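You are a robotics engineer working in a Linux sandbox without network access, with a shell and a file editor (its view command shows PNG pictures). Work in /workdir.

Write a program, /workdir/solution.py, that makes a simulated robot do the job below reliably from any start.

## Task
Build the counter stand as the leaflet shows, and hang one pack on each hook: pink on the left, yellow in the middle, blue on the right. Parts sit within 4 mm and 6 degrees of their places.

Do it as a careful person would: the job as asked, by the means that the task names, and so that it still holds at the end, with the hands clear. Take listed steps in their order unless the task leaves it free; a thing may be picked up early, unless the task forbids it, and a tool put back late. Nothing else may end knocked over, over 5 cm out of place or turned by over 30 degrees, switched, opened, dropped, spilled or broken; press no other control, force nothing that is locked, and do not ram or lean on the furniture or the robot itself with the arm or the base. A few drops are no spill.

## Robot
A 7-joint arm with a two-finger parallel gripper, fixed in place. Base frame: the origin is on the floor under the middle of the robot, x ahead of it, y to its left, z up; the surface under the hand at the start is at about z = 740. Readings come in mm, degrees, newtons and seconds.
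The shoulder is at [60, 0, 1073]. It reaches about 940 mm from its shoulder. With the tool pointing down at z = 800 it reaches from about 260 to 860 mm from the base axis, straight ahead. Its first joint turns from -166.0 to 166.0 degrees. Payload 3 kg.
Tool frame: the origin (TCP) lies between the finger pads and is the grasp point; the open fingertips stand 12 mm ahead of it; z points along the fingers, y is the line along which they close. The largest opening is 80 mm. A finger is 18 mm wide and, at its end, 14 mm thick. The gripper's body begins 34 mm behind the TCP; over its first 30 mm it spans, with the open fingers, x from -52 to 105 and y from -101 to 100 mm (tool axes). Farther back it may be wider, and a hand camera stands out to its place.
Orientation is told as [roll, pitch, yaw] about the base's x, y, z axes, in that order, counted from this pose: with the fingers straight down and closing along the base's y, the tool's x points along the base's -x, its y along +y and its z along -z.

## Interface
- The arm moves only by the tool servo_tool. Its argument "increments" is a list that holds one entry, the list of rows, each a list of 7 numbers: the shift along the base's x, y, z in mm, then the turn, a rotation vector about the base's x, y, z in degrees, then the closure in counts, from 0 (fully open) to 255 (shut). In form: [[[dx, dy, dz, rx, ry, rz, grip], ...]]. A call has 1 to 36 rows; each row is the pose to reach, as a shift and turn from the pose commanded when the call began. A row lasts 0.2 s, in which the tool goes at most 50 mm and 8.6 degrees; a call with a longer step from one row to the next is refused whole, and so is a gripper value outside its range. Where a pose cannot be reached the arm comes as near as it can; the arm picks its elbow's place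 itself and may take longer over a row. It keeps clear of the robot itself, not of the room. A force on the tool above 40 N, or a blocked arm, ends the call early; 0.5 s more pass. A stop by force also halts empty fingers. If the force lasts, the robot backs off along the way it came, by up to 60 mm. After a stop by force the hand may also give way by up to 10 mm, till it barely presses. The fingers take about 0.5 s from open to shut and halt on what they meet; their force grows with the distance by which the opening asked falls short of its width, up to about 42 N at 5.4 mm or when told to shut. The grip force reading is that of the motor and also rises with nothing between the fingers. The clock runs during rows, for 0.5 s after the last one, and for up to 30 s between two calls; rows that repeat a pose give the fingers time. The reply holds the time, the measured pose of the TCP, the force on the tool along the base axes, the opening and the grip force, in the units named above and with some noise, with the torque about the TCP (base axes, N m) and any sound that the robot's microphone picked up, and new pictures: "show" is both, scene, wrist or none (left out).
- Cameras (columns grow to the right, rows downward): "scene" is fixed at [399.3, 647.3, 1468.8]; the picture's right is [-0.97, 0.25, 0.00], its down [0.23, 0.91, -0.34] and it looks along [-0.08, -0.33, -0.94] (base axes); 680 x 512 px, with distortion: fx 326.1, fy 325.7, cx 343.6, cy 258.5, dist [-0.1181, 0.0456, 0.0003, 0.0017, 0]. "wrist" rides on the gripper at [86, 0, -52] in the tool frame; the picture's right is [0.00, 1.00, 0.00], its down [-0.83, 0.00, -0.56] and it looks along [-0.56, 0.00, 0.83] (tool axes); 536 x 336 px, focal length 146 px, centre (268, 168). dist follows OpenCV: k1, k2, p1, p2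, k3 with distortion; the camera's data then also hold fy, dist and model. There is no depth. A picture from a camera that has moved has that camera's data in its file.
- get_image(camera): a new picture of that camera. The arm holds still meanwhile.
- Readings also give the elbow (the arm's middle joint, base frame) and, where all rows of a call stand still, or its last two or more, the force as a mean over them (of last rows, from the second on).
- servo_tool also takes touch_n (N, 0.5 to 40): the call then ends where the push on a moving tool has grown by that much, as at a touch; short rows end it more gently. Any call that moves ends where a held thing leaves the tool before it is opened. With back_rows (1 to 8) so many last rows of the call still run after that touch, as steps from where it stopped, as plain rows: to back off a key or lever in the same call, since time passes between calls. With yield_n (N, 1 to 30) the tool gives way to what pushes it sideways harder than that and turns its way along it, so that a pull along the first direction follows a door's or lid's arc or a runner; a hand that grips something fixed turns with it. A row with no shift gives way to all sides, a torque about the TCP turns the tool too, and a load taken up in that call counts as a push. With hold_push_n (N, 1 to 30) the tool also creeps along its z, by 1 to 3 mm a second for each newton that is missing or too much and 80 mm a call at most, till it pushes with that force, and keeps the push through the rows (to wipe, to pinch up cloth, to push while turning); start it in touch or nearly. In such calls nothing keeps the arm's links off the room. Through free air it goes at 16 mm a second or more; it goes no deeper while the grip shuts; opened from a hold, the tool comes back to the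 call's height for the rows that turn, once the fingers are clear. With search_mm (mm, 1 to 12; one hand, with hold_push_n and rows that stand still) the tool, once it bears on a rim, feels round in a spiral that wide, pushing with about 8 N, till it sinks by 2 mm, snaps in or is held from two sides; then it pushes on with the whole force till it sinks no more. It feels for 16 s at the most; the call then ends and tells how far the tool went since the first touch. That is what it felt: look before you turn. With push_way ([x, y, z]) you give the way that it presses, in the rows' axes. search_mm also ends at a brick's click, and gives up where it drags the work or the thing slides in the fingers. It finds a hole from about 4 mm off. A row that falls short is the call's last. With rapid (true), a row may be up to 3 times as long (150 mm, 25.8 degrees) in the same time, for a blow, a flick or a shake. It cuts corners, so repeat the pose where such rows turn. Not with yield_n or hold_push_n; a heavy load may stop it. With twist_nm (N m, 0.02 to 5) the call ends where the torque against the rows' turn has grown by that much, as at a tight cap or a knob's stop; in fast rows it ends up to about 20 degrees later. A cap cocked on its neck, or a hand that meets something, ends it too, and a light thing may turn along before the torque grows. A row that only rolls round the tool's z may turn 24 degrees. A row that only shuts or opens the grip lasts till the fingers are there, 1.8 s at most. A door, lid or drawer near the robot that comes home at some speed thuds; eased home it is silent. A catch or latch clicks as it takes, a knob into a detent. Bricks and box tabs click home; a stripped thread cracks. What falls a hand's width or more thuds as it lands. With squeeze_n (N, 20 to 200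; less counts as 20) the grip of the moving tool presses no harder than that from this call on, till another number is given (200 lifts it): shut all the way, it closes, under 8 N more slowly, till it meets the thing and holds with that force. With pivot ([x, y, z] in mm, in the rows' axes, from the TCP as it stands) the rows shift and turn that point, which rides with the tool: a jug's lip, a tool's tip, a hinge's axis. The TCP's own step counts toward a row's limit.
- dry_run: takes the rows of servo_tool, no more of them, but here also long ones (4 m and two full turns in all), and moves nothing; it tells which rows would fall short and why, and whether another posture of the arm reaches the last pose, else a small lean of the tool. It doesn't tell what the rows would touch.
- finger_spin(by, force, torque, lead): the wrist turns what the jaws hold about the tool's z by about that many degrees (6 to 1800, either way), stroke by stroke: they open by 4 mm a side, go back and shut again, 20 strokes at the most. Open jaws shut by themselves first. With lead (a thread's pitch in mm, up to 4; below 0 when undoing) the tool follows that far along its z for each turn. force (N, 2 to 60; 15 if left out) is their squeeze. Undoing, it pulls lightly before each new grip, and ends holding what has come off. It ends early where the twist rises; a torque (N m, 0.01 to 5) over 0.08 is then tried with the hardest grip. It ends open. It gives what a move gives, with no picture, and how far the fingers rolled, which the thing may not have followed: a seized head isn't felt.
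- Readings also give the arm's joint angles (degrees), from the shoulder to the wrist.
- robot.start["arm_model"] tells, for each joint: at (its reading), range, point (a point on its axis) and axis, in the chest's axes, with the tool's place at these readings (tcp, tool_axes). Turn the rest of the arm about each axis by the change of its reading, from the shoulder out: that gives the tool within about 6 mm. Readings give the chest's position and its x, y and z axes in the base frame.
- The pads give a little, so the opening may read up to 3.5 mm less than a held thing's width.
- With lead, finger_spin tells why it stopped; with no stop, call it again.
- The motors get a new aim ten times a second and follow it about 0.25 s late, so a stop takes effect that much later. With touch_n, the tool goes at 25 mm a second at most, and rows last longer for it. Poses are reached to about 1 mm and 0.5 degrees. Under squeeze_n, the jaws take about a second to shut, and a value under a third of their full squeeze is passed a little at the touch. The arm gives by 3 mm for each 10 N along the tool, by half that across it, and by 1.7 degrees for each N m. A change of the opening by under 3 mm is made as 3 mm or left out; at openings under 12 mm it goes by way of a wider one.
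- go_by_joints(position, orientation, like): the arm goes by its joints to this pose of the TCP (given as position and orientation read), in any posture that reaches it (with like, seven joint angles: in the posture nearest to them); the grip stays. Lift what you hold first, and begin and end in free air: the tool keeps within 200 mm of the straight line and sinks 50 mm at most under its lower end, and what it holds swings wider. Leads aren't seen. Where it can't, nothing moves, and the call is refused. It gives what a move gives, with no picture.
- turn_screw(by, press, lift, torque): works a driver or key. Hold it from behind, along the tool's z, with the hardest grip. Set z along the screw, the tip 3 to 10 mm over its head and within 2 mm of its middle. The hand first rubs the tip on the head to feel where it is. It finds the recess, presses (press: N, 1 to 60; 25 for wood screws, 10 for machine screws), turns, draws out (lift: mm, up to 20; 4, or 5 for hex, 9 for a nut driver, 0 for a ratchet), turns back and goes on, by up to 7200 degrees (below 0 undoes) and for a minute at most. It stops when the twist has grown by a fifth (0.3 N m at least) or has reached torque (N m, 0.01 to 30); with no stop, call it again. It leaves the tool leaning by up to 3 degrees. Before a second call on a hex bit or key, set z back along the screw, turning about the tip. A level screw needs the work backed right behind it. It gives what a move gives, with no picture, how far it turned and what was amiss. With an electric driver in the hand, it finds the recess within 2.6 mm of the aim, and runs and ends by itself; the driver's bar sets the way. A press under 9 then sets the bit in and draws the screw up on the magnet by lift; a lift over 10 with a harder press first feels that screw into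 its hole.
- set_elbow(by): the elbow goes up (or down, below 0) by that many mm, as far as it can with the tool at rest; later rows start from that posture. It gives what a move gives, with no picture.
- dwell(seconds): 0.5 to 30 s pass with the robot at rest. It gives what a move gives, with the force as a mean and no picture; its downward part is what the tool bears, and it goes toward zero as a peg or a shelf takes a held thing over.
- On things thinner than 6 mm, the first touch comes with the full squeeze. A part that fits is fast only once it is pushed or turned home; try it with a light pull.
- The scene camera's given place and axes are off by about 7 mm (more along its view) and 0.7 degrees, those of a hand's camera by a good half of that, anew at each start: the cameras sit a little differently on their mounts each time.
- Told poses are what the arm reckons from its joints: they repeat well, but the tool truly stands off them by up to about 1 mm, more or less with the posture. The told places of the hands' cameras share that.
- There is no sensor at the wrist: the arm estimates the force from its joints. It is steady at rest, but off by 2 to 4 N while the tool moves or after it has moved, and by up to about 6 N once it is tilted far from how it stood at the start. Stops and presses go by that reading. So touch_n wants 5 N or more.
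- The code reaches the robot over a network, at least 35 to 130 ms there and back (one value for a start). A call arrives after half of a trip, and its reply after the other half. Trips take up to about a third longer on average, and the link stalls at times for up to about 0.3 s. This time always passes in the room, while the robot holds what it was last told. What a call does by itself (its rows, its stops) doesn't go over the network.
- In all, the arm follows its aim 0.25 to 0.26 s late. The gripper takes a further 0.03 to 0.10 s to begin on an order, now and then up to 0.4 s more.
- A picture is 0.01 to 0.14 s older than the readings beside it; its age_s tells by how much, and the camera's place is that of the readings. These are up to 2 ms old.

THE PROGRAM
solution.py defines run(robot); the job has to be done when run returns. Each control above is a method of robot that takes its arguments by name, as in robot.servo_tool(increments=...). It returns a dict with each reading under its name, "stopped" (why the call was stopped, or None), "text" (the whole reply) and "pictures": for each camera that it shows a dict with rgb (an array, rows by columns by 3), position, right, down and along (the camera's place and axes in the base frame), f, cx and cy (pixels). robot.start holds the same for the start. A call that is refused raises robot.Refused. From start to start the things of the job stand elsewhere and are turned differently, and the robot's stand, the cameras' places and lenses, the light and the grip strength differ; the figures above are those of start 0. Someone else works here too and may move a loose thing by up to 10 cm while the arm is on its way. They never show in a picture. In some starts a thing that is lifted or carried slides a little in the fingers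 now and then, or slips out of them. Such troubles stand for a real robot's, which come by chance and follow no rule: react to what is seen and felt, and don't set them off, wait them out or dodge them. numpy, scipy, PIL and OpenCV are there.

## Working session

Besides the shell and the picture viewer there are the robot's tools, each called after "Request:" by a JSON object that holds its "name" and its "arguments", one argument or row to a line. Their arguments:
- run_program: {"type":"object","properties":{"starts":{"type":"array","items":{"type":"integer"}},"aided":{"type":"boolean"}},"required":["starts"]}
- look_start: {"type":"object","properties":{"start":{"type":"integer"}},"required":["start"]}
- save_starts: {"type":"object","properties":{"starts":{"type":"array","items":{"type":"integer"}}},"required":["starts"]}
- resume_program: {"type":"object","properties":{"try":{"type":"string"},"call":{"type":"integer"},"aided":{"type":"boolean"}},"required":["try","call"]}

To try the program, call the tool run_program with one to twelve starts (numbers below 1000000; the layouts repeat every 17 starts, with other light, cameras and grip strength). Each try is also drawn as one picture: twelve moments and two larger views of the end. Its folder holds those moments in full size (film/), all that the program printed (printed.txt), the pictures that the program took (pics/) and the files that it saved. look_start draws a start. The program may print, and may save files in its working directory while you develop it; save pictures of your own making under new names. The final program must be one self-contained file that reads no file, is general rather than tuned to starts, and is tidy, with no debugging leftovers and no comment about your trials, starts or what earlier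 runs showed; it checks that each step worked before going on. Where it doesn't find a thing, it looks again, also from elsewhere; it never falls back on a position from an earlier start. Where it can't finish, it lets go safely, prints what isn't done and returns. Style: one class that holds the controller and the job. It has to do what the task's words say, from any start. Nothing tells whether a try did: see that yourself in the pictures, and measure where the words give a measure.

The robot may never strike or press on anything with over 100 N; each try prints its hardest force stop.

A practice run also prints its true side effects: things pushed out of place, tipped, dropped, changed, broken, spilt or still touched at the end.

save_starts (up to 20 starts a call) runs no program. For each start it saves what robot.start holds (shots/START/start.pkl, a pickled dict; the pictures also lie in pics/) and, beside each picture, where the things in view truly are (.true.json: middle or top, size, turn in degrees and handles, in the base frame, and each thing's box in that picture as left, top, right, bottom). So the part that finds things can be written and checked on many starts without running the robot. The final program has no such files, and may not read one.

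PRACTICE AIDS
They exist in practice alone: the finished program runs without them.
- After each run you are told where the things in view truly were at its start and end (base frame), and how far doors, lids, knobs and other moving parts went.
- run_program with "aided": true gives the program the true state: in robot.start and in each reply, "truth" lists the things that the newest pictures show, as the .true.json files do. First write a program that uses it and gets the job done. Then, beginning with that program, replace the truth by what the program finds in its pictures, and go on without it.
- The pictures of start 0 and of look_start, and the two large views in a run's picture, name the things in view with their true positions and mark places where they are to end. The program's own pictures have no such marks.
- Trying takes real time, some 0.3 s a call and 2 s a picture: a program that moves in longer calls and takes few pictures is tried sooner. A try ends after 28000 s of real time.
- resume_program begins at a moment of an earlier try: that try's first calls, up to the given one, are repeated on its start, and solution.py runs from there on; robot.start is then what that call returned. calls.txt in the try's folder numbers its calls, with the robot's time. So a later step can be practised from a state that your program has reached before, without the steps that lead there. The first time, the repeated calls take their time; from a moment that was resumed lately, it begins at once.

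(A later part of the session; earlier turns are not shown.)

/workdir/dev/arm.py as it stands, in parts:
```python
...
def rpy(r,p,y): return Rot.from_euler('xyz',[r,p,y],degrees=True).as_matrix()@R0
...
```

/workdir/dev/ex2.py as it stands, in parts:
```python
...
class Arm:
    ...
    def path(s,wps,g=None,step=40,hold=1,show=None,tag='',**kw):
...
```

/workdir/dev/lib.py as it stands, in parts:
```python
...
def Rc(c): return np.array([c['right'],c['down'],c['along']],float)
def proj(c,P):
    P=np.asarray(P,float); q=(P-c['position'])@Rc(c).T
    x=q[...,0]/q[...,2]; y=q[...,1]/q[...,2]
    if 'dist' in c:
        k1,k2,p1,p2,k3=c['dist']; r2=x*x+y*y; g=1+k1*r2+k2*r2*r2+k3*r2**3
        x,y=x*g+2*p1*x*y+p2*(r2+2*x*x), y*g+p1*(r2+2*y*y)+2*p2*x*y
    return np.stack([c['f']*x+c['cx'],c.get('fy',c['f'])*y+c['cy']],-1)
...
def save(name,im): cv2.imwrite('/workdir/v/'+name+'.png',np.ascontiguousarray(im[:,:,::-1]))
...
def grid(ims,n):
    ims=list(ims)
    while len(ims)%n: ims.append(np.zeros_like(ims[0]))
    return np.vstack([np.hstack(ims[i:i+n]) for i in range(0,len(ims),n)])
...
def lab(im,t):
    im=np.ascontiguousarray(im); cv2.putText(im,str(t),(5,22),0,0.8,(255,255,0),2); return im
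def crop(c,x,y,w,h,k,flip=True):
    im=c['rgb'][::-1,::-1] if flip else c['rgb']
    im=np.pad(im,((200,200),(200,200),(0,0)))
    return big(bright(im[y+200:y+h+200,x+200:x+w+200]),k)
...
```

Request:
{"name": "run_program", "arguments": {
  "starts": [9,10,12,13,14,15,16],
  "aided": true
}}

```text
start 9: the program ran to its end; ended at 27 s after 13 calls; force stops 0; side effects: none; picture: runs/010_start9/film.png
truly, at the start (base frame, mm): stand upright middle [778.0, 353.0, 890.0], turned -45.0 degrees; stand upright middle [834.0, 297.0, 890.0], turned -45.0 degrees; notched bar middle [333.0, 549.0, 751.0], turned 43.0 degrees; display hook middle [692.0, 303.0, 781.0], turned -45.0 degrees; hair clip pack middle [652.0, 129.0, 794.0], turned -45.0 degrees; display hook middle [721.0, 275.0, 781.0], turned -45.0 degrees; hair band pack middle [709.0, 72.0, 794.0], turned -45.0 degrees; display hook middle [749.0, 247.0, 781.0], turned -45.0 degrees; hair pin pack middle [595.0, 185.0, 794.0], turned -45.0 degrees; notched bar middle [122.0, 777.0, 751.0], turned -131.0 degrees; display hook middle [777.0, 218.0, 781.0], turned -45.0 degrees; hair clip pack middle [750.0, 113.0, 794.0], turned -45.0 degrees; display hook middle [806.0, 190.0, 781.0], turned -45.0 degrees; hair band pack middle [636.0, 226.0, 794.0], turned -45.0 degrees; display hook middle [834.0, 162.0, 781.0], turned -45.0 degrees; hair pin pack middle [693.0, 170.0, 794.0], turned -45.0 degrees
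truly, at the end (base frame, mm): stand upright middle [778.0, 353.0, 890.0], turned -45.0 degrees; stand upright middle [834.0, 297.0, 890.0], turned -45.0 degrees; notched bar middle [333.0, 549.0, 751.0], turned 43.0 degrees; display hook middle [692.0, 303.0, 781.0], turned -45.0 degrees; hair clip pack middle [652.0, 129.0, 794.0], turned -45.0 degrees; display hook middle [721.0, 275.0, 781.0], turned -45.0 degrees; hair band pack middle [709.0, 72.0, 794.0], turned -45.0 degrees; display hook middle [749.0, 247.0, 781.0], turned -45.0 degrees; hair pin pack middle [595.0, 185.0, 794.0], turned -45.0 degrees; notched bar middle [122.0, 777.0, 751.0], turned -131.0 degrees; display hook middle [777.0, 218.0, 781.0], turned -45.0 degrees; hair clip pack middle [750.0, 113.0, 794.0], turned -45.0 degrees; display hook middle [806.0, 190.0, 781.0], turned -45.0 degrees; hair band pack middle [636.0, 226.0, 794.0], turned -45.0 degrees; display hook middle [834.0, 162.0, 781.0], turned -45.0 degrees; hair pin pack middle [693.0, 170.0, 794.0], turned -45.0 degrees

start 10: the program ran to its end; ended at 26 s after 13 calls; force stops 0; side effects: none; picture: runs/010_start10/film.png
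truly, at the start (base frame, mm): stand upright middle [742.0, 247.0, 890.0], turned -45.0 degrees; stand upright middle [799.0, 191.0, 890.0], turned -45.0 degrees; notched bar middle [328.0, 285.0, 755.0], turned -41.0 degrees; display hook middle [657.0, 197.0, 781.0], turned -45.0 degrees; hair clip pack middle [617.0, 23.0, 794.0], turned -45.0 degrees; display hook middle [685.0, 169.0, 781.0], turned -45.0 degrees; hair band pack middle [673.0, -34.0, 794.0], turned -45.0 degrees; display hook middle [714.0, 141.0, 781.0], turned -45.0 degrees; hair pin pack middle [560.0, 79.0, 794.0], turned -45.0 degrees; notched bar middle [111.0, 655.0, 751.0], turned -137.0 degrees; display hook middle [742.0, 112.0, 781.0], turned -45.0 degrees; hair clip pack middle [714.0, 7.0, 794.0], turned -45.0 degrees; display hook middle [770.0, 84.0, 781.0], turned -45.0 degrees; hair band pack middle [601.0, 120.0, 794.0], turned -45.0 degrees; display hook middle [798.0, 56.0, 781.0], turned -45.0 degrees; hair pin pack middle [658.0, 63.0, 794.0], turned -45.0 degrees
truly, at the end (base frame, mm): stand upright middle [742.0, 247.0, 890.0], turned -45.0 degrees; stand upright middle [799.0, 191.0, 890.0], turned -45.0 degrees; notched bar middle [328.0, 285.0, 755.0], turned -41.0 degrees; display hook middle [657.0, 197.0, 781.0], turned -45.0 degrees; hair clip pack middle [617.0, 23.0, 794.0], turned -45.0 degrees; display hook middle [685.0, 169.0, 781.0], turned -45.0 degrees; hair band pack middle [673.0, -34.0, 794.0], turned -45.0 degrees; display hook middle [714.0, 141.0, 781.0], turned -45.0 degrees; hair pin pack middle [560.0, 79.0, 794.0], turned -45.0 degrees; notched bar middle [111.0, 655.0, 751.0], turned -137.0 degrees; display hook middle [742.0, 112.0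, 781.0], turned -45.0 degrees; hair clip pack middle [714.0, 7.0, 794.0], turned -45.0 degrees; display hook middle [770.0, 84.0, 781.0], turned -45.0 degrees; hair band pack middle [601.0, 120.0, 794.0], turned -45.0 degrees; display hook middle [798.0, 56.0, 781.0], turned -45.0 degrees; hair pin pack middle [658.0, 63.0, 794.0], turned -45.0 degrees

start 12: the program ran to its end; ended at 27 s after 13 calls; force stops 0; side effects: none; picture: runs/010_start12/film.png
truly, at the start (base frame, mm): stand upright middle [813.0, 247.0, 890.0], turned -45.0 degrees; stand upright middle [870.0, 191.0, 890.0], turned -45.0 degrees; notched bar middle [571.0, 502.0, 756.0], turned -44.0 degrees; display hook middle [728.0, 197.0, 781.0], turned -45.0 degrees; hair clip pack middle [687.0, 22.0, 794.0], turned -45.0 degrees; display hook middle [756.0, 169.0, 781.0], turned -45.0 degrees; hair band pack middle [744.0, -34.0, 794.0], turned -45.0 degrees; display hook middle [784.0, 141.0, 781.0], turned -45.0 degrees; hair pin pack middle [631.0, 79.0, 794.0], turned -45.0 degrees; notched bar middle [340.0, 531.0, 759.0], turned 45.0 degrees; display hook middle [813.0, 112.0, 781.0], turned -45.0 degrees; hair clip pack middle [785.0, 7.0, 794.0], turned -45.0 degrees; display hook middle [841.0, 84.0, 781.0], turned -45.0 degrees; hair band pack middle [672.0, 120.0, 794.0], turned -45.0 degrees; display hook middle [869.0, 56.0, 781.0], turned -45.0 degrees; hair pin pack middle [728.0, 63.0, 794.0], turned -45.0 degrees
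truly, at the end (base frame, mm): stand upright middle [813.0, 247.0, 890.0], turned -45.0 degrees; stand upright middle [870.0, 191.0, 890.0], turned -45.0 degrees; notched bar middle [571.0, 502.0, 756.0], turned -44.0 degrees; display hook middle [728.0, 197.0, 781.0], turned -45.0 degrees; hair clip pack middle [687.0, 22.0, 794.0], turned -45.0 degrees; display hook middle [756.0, 169.0, 781.0], turned -45.0 degrees; hair band pack middle [744.0, -34.0, 794.0], turned -45.0 degrees; display hook middle [784.0, 141.0, 781.0], turned -45.0 degrees; hair pin pack middle [631.0, 79.0, 794.0], turned -45.0 degrees; notched bar middle [340.0, 531.0, 759.0], turned 45.0 degrees; display hook middle [813.0, 112.0, 781.0], turned -45.0 degrees; hair clip pack middle [785.0, 7.0, 794.0], turned -45.0 degrees; display hook middle [841.0, 84.0, 781.0], turned -45.0 degrees; hair band pack middle [672.0, 120.0, 794.0], turned -45.0 degrees; display hook middle [869.0, 56.0, 781.0], turned -45.0 degrees; hair pin pack middle [728.0, 63.0, 794.0], turned -45.0 degrees

start 13: the program ran to its end; ended at 26 s after 13 calls; force stops 0; side effects: none; picture: runs/010_start13/film.png
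truly, at the start (base frame, mm): stand upright middle [742.0, 247.0, 890.0], turned -45.0 degrees; stand upright middle [799.0, 191.0, 890.0], turned -45.0 degrees; notched bar middle [617.0, 436.0, 751.0], turned -41.0 degrees; display hook middle [657.0, 197.0, 781.0], turned -45.0 degrees; hair clip pack middle [617.0, 23.0, 794.0], turned -45.0 degrees; display hook middle [685.0, 169.0, 781.0], turned -45.0 degrees; hair band pack middle [673.0, -34.0, 794.0], turned -45.0 degrees; display hook middle [714.0, 141.0, 781.0], turned -45.0 degrees; hair pin pack middle [560.0, 79.0, 794.0], turned -45.0 degrees; notched bar middle [289.0, 508.0, 759.0], turned 46.0 degrees; display hook middle [742.0, 112.0, 781.0], turned -45.0 degrees; hair clip pack middle [714.0, 7.0, 794.0], turned -45.0 degrees; display hook middle [770.0, 84.0, 781.0], turned -45.0 degrees; hair band pack middle [601.0, 120.0, 794.0], turned -45.0 degrees; display hook middle [798.0, 56.0, 781.0], turned -45.0 degrees; hair pin pack middle [658.0, 63.0, 794.0], turned -45.0 degrees
truly, at the end (base frame, mm): stand upright middle [742.0, 247.0, 890.0], turned -45.0 degrees; stand upright middle [799.0, 191.0, 890.0], turned -45.0 degrees; notched bar middle [617.0, 436.0, 751.0], turned -41.0 degrees; display hook middle [657.0, 197.0, 781.0], turned -45.0 degrees; hair clip pack middle [617.0, 23.0, 794.0], turned -45.0 degrees; display hook middle [685.0, 169.0, 781.0], turned -45.0 degrees; hair band pack middle [673.0, -34.0, 794.0], turned -45.0 degrees; display hook middle [714.0, 141.0, 781.0], turned -45.0 degrees; hair pin pack middle [560.0, 79.0, 794.0], turned -45.0 degrees; notched bar middle [289.0, 508.0, 759.0], turned 46.0 degrees; display hook middle [742.0, 112.0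, 781.0], turned -45.0 degrees; hair clip pack middle [714.0, 7.0, 794.0], turned -45.0 degrees; display hook middle [770.0, 84.0, 781.0], turned -45.0 degrees; hair band pack middle [601.0, 120.0, 794.0], turned -45.0 degrees; display hook middle [798.0, 56.0, 781.0], turned -45.0 degrees; hair pin pack middle [658.0, 63.0, 794.0], turned -45.0 degrees

start 14: the program ran to its end; ended at 26 s after 13 calls; force stops 0; side effects: none; picture: runs/010_start14/film.png
truly, at the start (base frame, mm): stand upright middle [672.0, 247.0, 890.0], turned -45.0 degrees; stand upright middle [728.0, 191.0, 890.0], turned -45.0 degrees; notched bar middle [293.0, 264.0, 751.0], turned -22.0 degrees; display hook middle [586.0, 197.0, 781.0], turned -45.0 degrees; hair clip pack middle [546.0, 23.0, 794.0], turned -45.0 degrees; display hook middle [615.0, 169.0, 781.0], turned -45.0 degrees; hair band pack middle [602.0, -34.0, 794.0], turned -45.0 degrees; display hook middle [643.0, 141.0, 781.0], turned -45.0 degrees; hair pin pack middle [489.0, 79.0, 794.0], turned -45.0 degrees; notched bar middle [194.0, 554.0, 759.0], turned 47.0 degrees; display hook middle [671.0, 112.0, 781.0], turned -45.0 degrees; hair clip pack middle [643.0, 7.0, 794.0], turned -45.0 degrees; display hook middle [699.0, 84.0, 781.0], turned -45.0 degrees; hair band pack middle [530.0, 120.0, 794.0], turned -45.0 degrees; display hook middle [728.0, 56.0, 781.0], turned -45.0 degrees; hair pin pack middle [587.0, 64.0, 794.0], turned -45.0 degrees
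truly, at the end (base frame, mm): stand upright middle [672.0, 247.0, 890.0], turned -45.0 degrees; stand upright middle [728.0, 191.0, 890.0], turned -45.0 degrees; notched bar middle [293.0, 264.0, 751.0], turned -22.0 degrees; display hook middle [586.0, 197.0, 781.0], turned -45.0 degrees; hair clip pack middle [546.0, 23.0, 794.0], turned -45.0 degrees; display hook middle [615.0, 169.0, 781.0], turned -45.0 degrees; hair band pack middle [602.0, -34.0, 794.0], turned -45.0 degrees; display hook middle [643.0, 141.0, 781.0], turned -45.0 degrees; hair pin pack middle [489.0, 79.0, 794.0], turned -45.0 degrees; notched bar middle [194.0, 554.0, 759.0], turned 47.0 degrees; display hook middle [671.0, 112.0, 781.0], turned -45.0 degrees; hair clip pack middle [643.0, 7.0, 794.0], turned -45.0 degrees; display hook middle [699.0, 84.0, 781.0], turned -45.0 degrees; hair band pack middle [530.0, 120.0, 794.0], turned -45.0 degrees; display hook middle [728.0, 56.0, 781.0], turned -45.0 degrees; hair pin pack middle [587.0, 64.0, 794.0], turned -45.0 degrees

start 15: the program ran to its end; ended at 26 s after 13 calls; force stops 0; side effects: none; picture: runs/010_start15/film.png
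truly, at the start (base frame, mm): stand upright middle [813.0, 247.0, 890.0], turned -45.0 degrees; stand upright middle [870.0, 191.0, 890.0], turned -45.0 degrees; notched bar middle [375.0, 496.0, 759.0], turned 45.0 degrees; display hook middle [728.0, 197.0, 781.0], turned -45.0 degrees; hair clip pack middle [687.0, 23.0, 794.0], turned -45.0 degrees; display hook middle [756.0, 169.0, 781.0], turned -45.0 degrees; hair band pack middle [744.0, -34.0, 794.0], turned -45.0 degrees; display hook middle [784.0, 141.0, 781.0], turned -45.0 degrees; hair pin pack middle [631.0, 79.0, 794.0], turned -45.0 degrees; notched bar middle [193.0, 689.0, 751.0], turned 57.0 degrees; display hook middle [813.0, 113.0, 781.0], turned -45.0 degrees; hair clip pack middle [785.0, 7.0, 794.0], turned -45.0 degrees; display hook middle [841.0, 84.0, 781.0], turned -45.0 degrees; hair band pack middle [672.0, 120.0, 794.0], turned -45.0 degrees; display hook middle [869.0, 56.0, 781.0], turned -45.0 degrees; hair pin pack middle [728.0, 64.0, 794.0], turned -45.0 degrees
truly, at the end (base frame, mm): stand upright middle [813.0, 247.0, 890.0], turned -45.0 degrees; stand upright middle [870.0, 191.0, 890.0], turned -45.0 degrees; notched bar middle [375.0, 496.0, 759.0], turned 45.0 degrees; display hook middle [728.0, 197.0, 781.0], turned -45.0 degrees; hair clip pack middle [687.0, 23.0, 794.0], turned -45.0 degrees; display hook middle [756.0, 169.0, 781.0], turned -45.0 degrees; hair band pack middle [744.0, -34.0, 794.0], turned -45.0 degrees; display hook middle [784.0, 141.0, 781.0], turned -45.0 degrees; hair pin pack middle [631.0, 79.0, 794.0], turned -45.0 degrees; notched bar middle [193.0, 689.0, 751.0], turned 57.0 degrees; display hook middle [813.0, 113.0, 781.0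], turned -45.0 degrees; hair clip pack middle [785.0, 7.0, 794.0], turned -45.0 degrees; display hook middle [841.0, 84.0, 781.0], turned -45.0 degrees; hair band pack middle [672.0, 120.0, 794.0], turned -45.0 degrees; display hook middle [869.0, 56.0, 781.0], turned -45.0 degrees; hair pin pack middle [728.0, 64.0, 794.0], turned -45.0 degrees

start 16: the program ran to its end; ended at 27 s after 13 calls; force stops 0; side effects: none; picture: runs/010_start16/film.png
truly, at the start (base frame, mm): stand upright middle [742.0, 247.0, 890.0], turned -45.0 degrees; stand upright middle [799.0, 191.0, 890.0], turned -45.0 degrees; notched bar middle [381.0, 526.0, 751.0], turned 48.0 degrees; display hook middle [657.0, 197.0, 781.0], turned -45.0 degrees; hair clip pack middle [617.0, 23.0, 794.0], turned -45.0 degrees; display hook middle [685.0, 169.0, 781.0], turned -45.0 degrees; hair band pack middle [673.0, -34.0, 794.0], turned -45.0 degrees; display hook middle [714.0, 141.0, 781.0], turned -45.0 degrees; hair pin pack middle [560.0, 79.0, 794.0], turned -45.0 degrees; notched bar middle [279.0, 517.0, 759.0], turned 46.0 degrees; display hook middle [742.0, 113.0, 781.0], turned -45.0 degrees; hair clip pack middle [714.0, 7.0, 794.0], turned -45.0 degrees; display hook middle [770.0, 84.0, 781.0], turned -45.0 degrees; hair band pack middle [601.0, 120.0, 794.0], turned -45.0 degrees; display hook middle [798.0, 56.0, 781.0], turned -45.0 degrees; hair pin pack middle [658.0, 64.0, 794.0], turned -45.0 degrees
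truly, at the end (base frame, mm): stand upright middle [742.0, 247.0, 890.0], turned -45.0 degrees; stand upright middle [799.0, 191.0, 890.0], turned -45.0 degrees; notched bar middle [381.0, 526.0, 751.0], turned 48.0 degrees; display hook middle [657.0, 197.0, 781.0], turned -45.0 degrees; hair clip pack middle [617.0, 23.0, 794.0], turned -45.0 degrees; display hook middle [685.0, 169.0, 781.0], turned -45.0 degrees; hair band pack middle [673.0, -34.0, 794.0], turned -45.0 degrees; display hook middle [714.0, 141.0, 781.0], turned -45.0 degrees; hair pin pack middle [560.0, 79.0, 794.0], turned -45.0 degrees; notched bar middle [279.0, 517.0, 759.0], turned 46.0 degrees; display hook middle [742.0, 113.0, 781.0], turned -45.0 degrees; hair clip pack middle [714.0, 7.0, 794.0], turned -45.0 degrees; display hook middle [770.0, 84.0, 781.0], turned -45.0 degrees; hair band pack middle [601.0, 120.0, 794.0], turned -45.0 degrees; display hook middle [798.0, 56.0, 781.0], turned -45.0 degrees; hair pin pack middle [658.0, 64.0, 794.0], turned -45.0 degrees
```

```bash
cd /workdir/dev; cat >> lib.py <<'EOF'
def survey(i):
    import glob
    return pickle.load(open(glob.glob(f'/workdir/runs/*_start{i}/survey.pkl')[0],'rb'))
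SURV=[0,1,2,3,4,5,6,7,8,9,10,12,13,14,15,16]
EOF
python -c "
from lib import *
ims=[]
for i in (14,6,12):
    L=survey(i)['L']
    for n in (1,3,4): ims.append(lab(L[n]['pictures']['wrist']['rgb'][::-1,::-1].copy(),f'{i}.{n}'))
save('a',grid(ims,3))"
```

```text
(no output)
```

View /workdir/v/a.png

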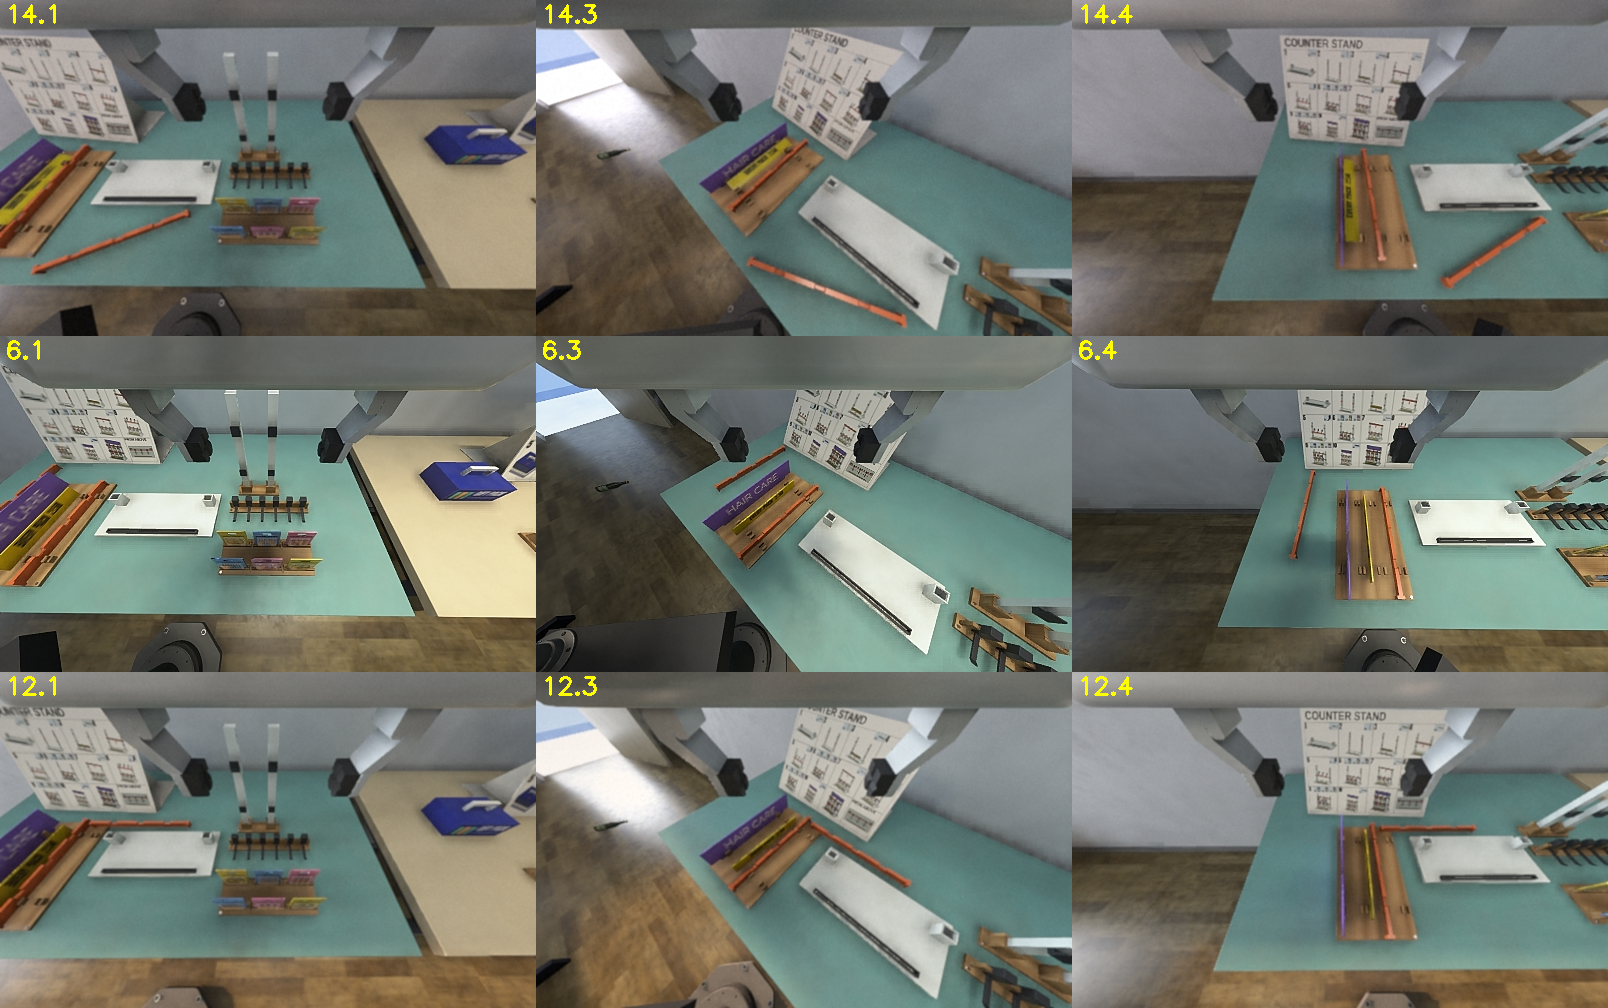

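```bash
cd /workdir/dev; python -c "
from fitlib import *
from arm import rpy
np.set_printoptions(precision=3)
for i in SURV:
    s=survey(i)['L'][4]; c=s['pictures']['wrist']; R=rpy(*s['orientation']); P=np.array(s['position'])
    g=c['rgb'][:,255:281].astype(float).mean(1); e=np.abs(np.diff(g,axis=0)).sum(1)
    print(i,np.round((c['position']-P)@R,1),c['along']@R,c['f'],survey(i)['L'][0]['pictures']['scene']['f'])
ims=[lab(survey(i)['L'][6]['pictures']['wrist']['rgb'][::-1,::-1].copy(),i) for i in SURV]
save('a',cv2.resize(grid(ims,4),None,fx=.75,fy=.75,interpolation=cv2.INTER_AREA))
"
```

```text
0 [ 86.5   0.1 -51.3] [-0.563  0.001  0.827] 146.5 326.1
1 [ 86.5  -0.7 -50.6] [-0.563 -0.     0.827] 146.5 252.1
2 [ 86.9  -0.2 -50.9] [-0.564  0.001  0.826] 146.5 332.1
3 [ 86.7  -0.7 -50.6] [-0.562  0.     0.827] 146.5 299.8
4 [ 86.6   0.8 -50.7] [-0.562 -0.002  0.827] 146.5 304.5
5 [ 86.4   0.3 -51.1] [-0.563  0.     0.826] 146.5 356.5
6 [ 85.8   0.5 -50.9] [-0.563 -0.001  0.827] 146.5 252.1
7 [ 85.9  -0.4 -51. ] [-0.562  0.001  0.827] 146.5 320.5
8 [ 85.7  -0.1 -50.7] [-0.564  0.002  0.826] 146.5 301.8
9 [ 86.1   0.1 -50.7] [-0.562  0.001  0.827] 146.5 252.1
10 [ 85.9  -0.  -50.9] [-0.564 -0.002  0.826] 146.5 252.1
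12 [ 85.7  -0.5 -50.5] [-0.563  0.001  0.826] 146.5 252.1
13 [ 87.    0.  -50.7] [-0.563  0.002  0.827] 146.5 275.5
14 [ 85.7   0.1 -50.8] [-0.562 -0.001  0.827] 146.5 252.1
15 [ 86.8   0.7 -50.7] [-0.562 -0.     0.827] 146.5 252.1
16 [ 86.    0.2 -51.2] [-0.562  0.     0.827] 146.5 252.1
```

View /workdir/v/a.png

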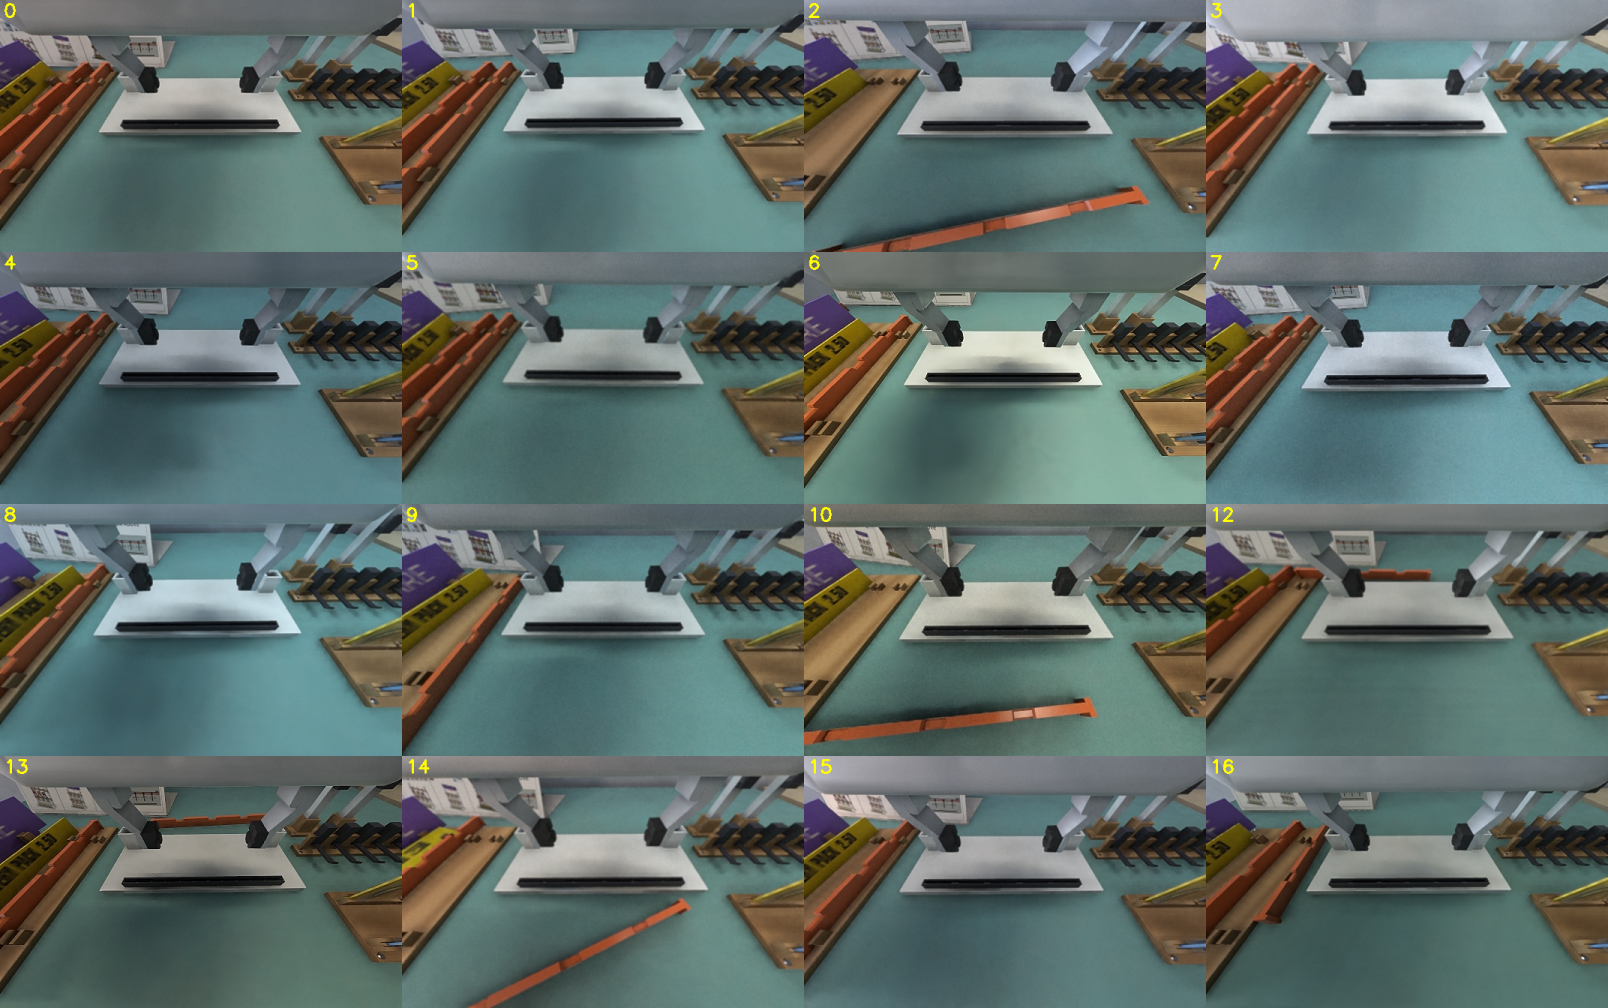

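```bash
cd /workdir/dev; python -c "
from fitlib import *
from arm import rpy
np.set_printoptions(precision=2)
for i in (0,4,13):
  for s in survey(i)['L']:
    c=s['pictures']['wrist']; R=rpy(*s['orientation']); P=np.array(s['position'])
    M=R.T@Rc(c).T; N=np.array([[0,1,0],[-.8266,0,-.5628],[-.5628,0,.8266]]).T
    print(i,np.round((c['position']-P)@R,1),Rot.from_matrix(M@N.T).as_rotvec(degrees=True),c['position'],c['right'])
"
python - <<'EOF'
import sys; sys.path.insert(0,'/workdir/dev')
from fitlib import *
import matplotlib; matplotlib.use('Agg')
import matplotlib.pyplot as plt
EOF
```

```text
0 [ 86.9   0.3 -51.3] [-0.05  0.04 -0.03] [ 265.3  334.  1167.2] [-0.  1. -0.]
0 [ 86.6   0.6 -51.2] [-0.08  0.05 -0.06] [ 533.     9.5 1136.4] [-0.71  0.71  0.  ]
0 [ 86.8   0.3 -51.1] [-0.01  0.07 -0.08] [ 372.1  227.  1136.1] [-0.09  1.   -0.  ]
0 [ 86.2   0.1 -51.2] [-0.02 -0.   -0.05] [ 297.   332.1 1136.4] [-1.    0.08 -0.  ]
0 [ 86.5   0.1 -51.3] [-0.04  0.01 -0.09] [  44.1  526.7 1136.2] [-0.7   0.71  0.  ]
0 [ 85.7  -0.3 -51.2] [ 0.03  0.01 -0.07] [467.1 333.4 911.9] [-0.82 -0.57  0.  ]
0 [ 86.3   0.4 -51.3] [-0.03  0.1   0.  ] [348.5 278.4 900.4] [-0.71  0.71  0.  ]
0 [ 87.1   0.1 -51.3] [-0.01  0.06 -0.04] [389.9 412.1 911. ] [ 0.58  0.82 -0.01]
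4 [ 86.7   0.6 -51.2] [0.1  0.08 0.02] [ 436.6 -120.8 1131.9] [ 0.  1. -0.]
4 [ 86.3   0.5 -51. ] [0.15 0.1  0.01] [ 333.3 -469.7 1135.9] [ 0.  1. -0.]
4 [ 87.1  -0.2 -51.1] [ 0.12 -0.04 -0.02] [ 373.8 -203.1 1136.2] [ 0.65  0.76 -0.01]
4 [ 86.1   0.5 -51. ] [0.09 0.13 0.02] [ 393.9  -75.3 1136.2] [-0.65  0.76 -0.  ]
4 [ 86.6   0.8 -50.7] [ 0.15  0.03 -0.01] [ 353.7  241.  1135.4] [0. 1. 0.]
4 [ 86.    0.2 -50.5] [0.04 0.11 0.  ] [ 514.1 -194.7  910.6] [-0.99  0.17 -0.  ]
4 [ 86.5   0.5 -50.9] [ 0.14  0.07 -0.01] [ 393.9 -148.8  901.6] [ 0.01  1.   -0.  ]
4 [ 87.   -0.1 -50.9] [ 0.03 -0.05 -0.04] [514.  -84.4 909.9] [ 0.98  0.18 -0.  ]
13 [ 86.6  -0.4 -50.8] [-0.1   0.04 -0.09] [ 391.1  -90.3 1099.8] [-0.  1.  0.]
13 [ 87.1  -0.1 -50.8] [-0.09 -0.02 -0.14] [ 567.4  -25.8 1135.9] [-0.71  0.71  0.  ]
13 [ 87.   -0.5 -50.9] [-0.04  0.09 -0.12] [ 407.5  189.  1135.7] [-0.09  1.   -0.  ]
13 [ 86.9   0.5 -50.7] [-0.08 -0.01 -0.11] [ 331.1  295.2 1136.3] [-1.    0.09  0.  ]
13 [ 87.    0.  -50.7] [-0.11 -0.   -0.04] [  78.8  489.4 1135.2] [-0.71  0.71 -0.  ]
13 [ 86.5   0.7 -50.7] [ 0.01 -0.05 -0.07] [501.4 297.4 911.2] [-0.82 -0.58  0.01]
13 [ 87.4  -0.2 -50.8] [-0.07 -0.01 -0.03] [383.  242.7 901.3] [-0.7   0.71  0.  ]
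13 [ 86.2  -0.5 -50.6] [-0.04  0.07 -0.15] [424.1 374.  911.7] [ 0.57  0.82 -0.  ]Traceback (most recent call last):
  File "<stdin>", line 3, in <module>
ModuleNotFoundError: No module named 'matplotlib'
```

```bash
cd /workdir/dev; cat > cs.py <<'EOF'
from fitlib import *
from collections import defaultdict
D=defaultdict(list); canvas=np.full((800,800,3),255,np.uint8)
for i in SURV:
    s=survey(i); F=Rot.from_euler('z',s['yaw'],degrees=True).as_matrix(); O=s['O']; L=s['L']
    def px(n,P):
        c=L[n]['pictures']['wrist']; uv=proj(c,O+np.array(P,float)@F.T).round().astype(int); return c['rgb'][uv[:,1],uv[:,0]].astype(float)
    g=[(x,y,12) for x in range(-70,20,10) for y in range(-100,100,10)]
    w=np.median(px(2,g),0); ws=[np.median(px(n,g),0).round() for n in (1,2,3,4,5,6,7)]
    t=[(x,y,0) for x in range(-240,-130,10) for y in range(-100,100,10)]
    print(i,w,'G by view',[int(a[1]) for a in ws],'table',np.median(px(2,t),0),[int(np.median(px(n,t),0)[1]) for n in (1,2,3,4,5,6,7)], 'p80',[int(np.percentile(L[n]['pictures']['wrist']['rgb'][:270].max(2),80)) for n in range(1,8)])
    for n in (1,2,3,4,5,7):
        im=L[n]['pictures']['wrist']['rgb'][:270].astype(float); im=cv2.blur(im,(3,3))
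        k=(im.max(2)>35)&(cv2.dilate(im,np.ones((3,3)))-cv2.erode(im,np.ones((3,3)))<0.12*im.max(2,keepdims=True)).all(2)
        a=im[k]; b=(a+4)/(w+4); u=np.log(b[:,0]/b[:,1]); v=np.log(b[:,2]/b[:,1])
        x=((u+1)*300).clip(0,799).astype(int); y=((1.0-v)*240).clip(0,799).astype(int)
        canvas[y,x]=(a/a.max(1,keepdims=True)*np.minimum(a.max(1,keepdims=True)*1.5,230))
for u in np.arange(-1,1.6,.5): cv2.line(canvas,(int((u+1)*300),0),(int((u+1)*300),799),(0,0,0)); cv2.putText(canvas,str(u),(int((u+1)*300),15),0,.5,(0,0,0))
for v in np.arange(-2,1,.5): cv2.line(canvas,(0,int((1-v)*240)),(799,int((1-v)*240)),(0,0,0)); cv2.putText(canvas,str(v),(0,int((1-v)*240)),0,.5,(0,0,0))
save('a',canvas)
L=survey(6)['L']; M=survey(14)['L']
save('b',grid([crop(X[n]['pictures']['wrist'],x,y,170,110,4) for X,n,x,y in ((L,1,185,140),(M,1,185,140),(L,3,130,110),(M,3,130,110))],2))
EOF
python cs.py
```

```text
0 [181. 179. 174.] G by view [187, 179, 187, 189, 158, 179, 147] table [ 80.  107.5 104. ] [126, 107, 133, 132, 112, 106, 112] p80 [142, 134, 136, 127, 141, 139, 131]
1 [218.5 227.  228. ] G by view [210, 227, 195, 210, 151, 194, 160] table [ 91.5 128.  130. ] [140, 128, 139, 147, 102, 111, 110] p80 [152, 167, 142, 144, 142, 148, 138]
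2 [177. 181. 182.] G by view [193, 181, 185, 179, 158, 180, 147] table [70.5 94.  95. ] [115, 94, 122, 117, 103, 103, 90] p80 [152, 139, 155, 153, 154, 135, 136]
3 [236. 243. 246.] G by view [232, 243, 242, 222, 172, 206, 176] table [108. 149. 151.] [158, 149, 174, 157, 132, 134, 135] p80 [185, 190, 199, 192, 156, 162, 156]
4 [151.  160.  169.5] G by view [186, 160, 175, 166, 134, 158, 126] table [59.  86.  91.5] [125, 86, 127, 120, 111, 105, 131] p80 [144, 123, 129, 113, 133, 135, 138]
5 [176.5 185.5 183. ] G by view [200, 186, 186, 197, 140, 162, 160] table [ 85.  121.  118.5] [138, 121, 131, 137, 103, 106, 119] p80 [146, 140, 145, 145, 124, 128, 138]
6 [229. 232. 219.] G by view [240, 232, 228, 246, 202, 221, 169] table [ 88.5 121.  114. ] [170, 121, 171, 183, 149, 119, 129] p80 [190, 166, 156, 165, 187, 172, 146]
7 [204. 217. 229.] G by view [229, 217, 225, 231, 174, 195, 182] table [ 90.  130.5 139. ] [157, 130, 161, 169, 138, 124, 161] p80 [180, 164, 169, 164, 170, 167, 174]
8 [185. 207. 216.] G by view [205, 207, 184, 205, 155, 202, 154] table [ 79. 119. 124.] [138, 119, 127, 144, 116, 121, 126] p80 [151, 155, 136, 148, 146, 156, 147]
9 [203. 218. 219.] G by view [213, 218, 198, 204, 165, 182, 166] table [ 92. 133. 134.] [148, 133, 142, 146, 132, 109, 133] p80 [158, 158, 144, 140, 154, 144, 146]
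10 [225. 226. 212.] G by view [217, 226, 202, 216, 164, 183, 182] table [ 95.5 124.  114.5] [134, 124, 131, 138, 111, 103, 123] p80 [158, 164, 140, 142, 154, 145, 163]
12 [188.  191.  184.5] G by view [192, 191, 200, 197, 150, 163, 151] table [ 86. 118. 113.] [133, 118, 142, 140, 112, 109, 116] p80 [161, 153, 156, 157, 144, 130, 138]
13 [160.5 158.  149. ] G by view [176, 158, 159, 164, 120, 149, 132] table [67. 88. 83.] [121, 88, 117, 117, 97, 87, 97] p80 [138, 120, 120, 124, 118, 112, 119]
14 [188. 187. 182.] G by view [197, 187, 194, 189, 172, 183, 161] table [76.5 95.5 91. ] [119, 95, 117, 119, 110, 98, 92] p80 [152, 137, 146, 138, 166, 139, 146]
15 [179. 180. 181.] G by view [203, 180, 212, 194, 156, 165, 168] table [ 75. 103. 105.] [136, 103, 154, 137, 125, 105, 130] p80 [162, 154, 175, 152, 147, 123, 152]
16 [145. 149. 143.] G by view [170, 149, 156, 174, 126, 150, 142] table [65. 91. 88.] [111, 91, 106, 119, 91, 97, 110] p80 [139, 112, 118, 141, 117, 116, 121]
```

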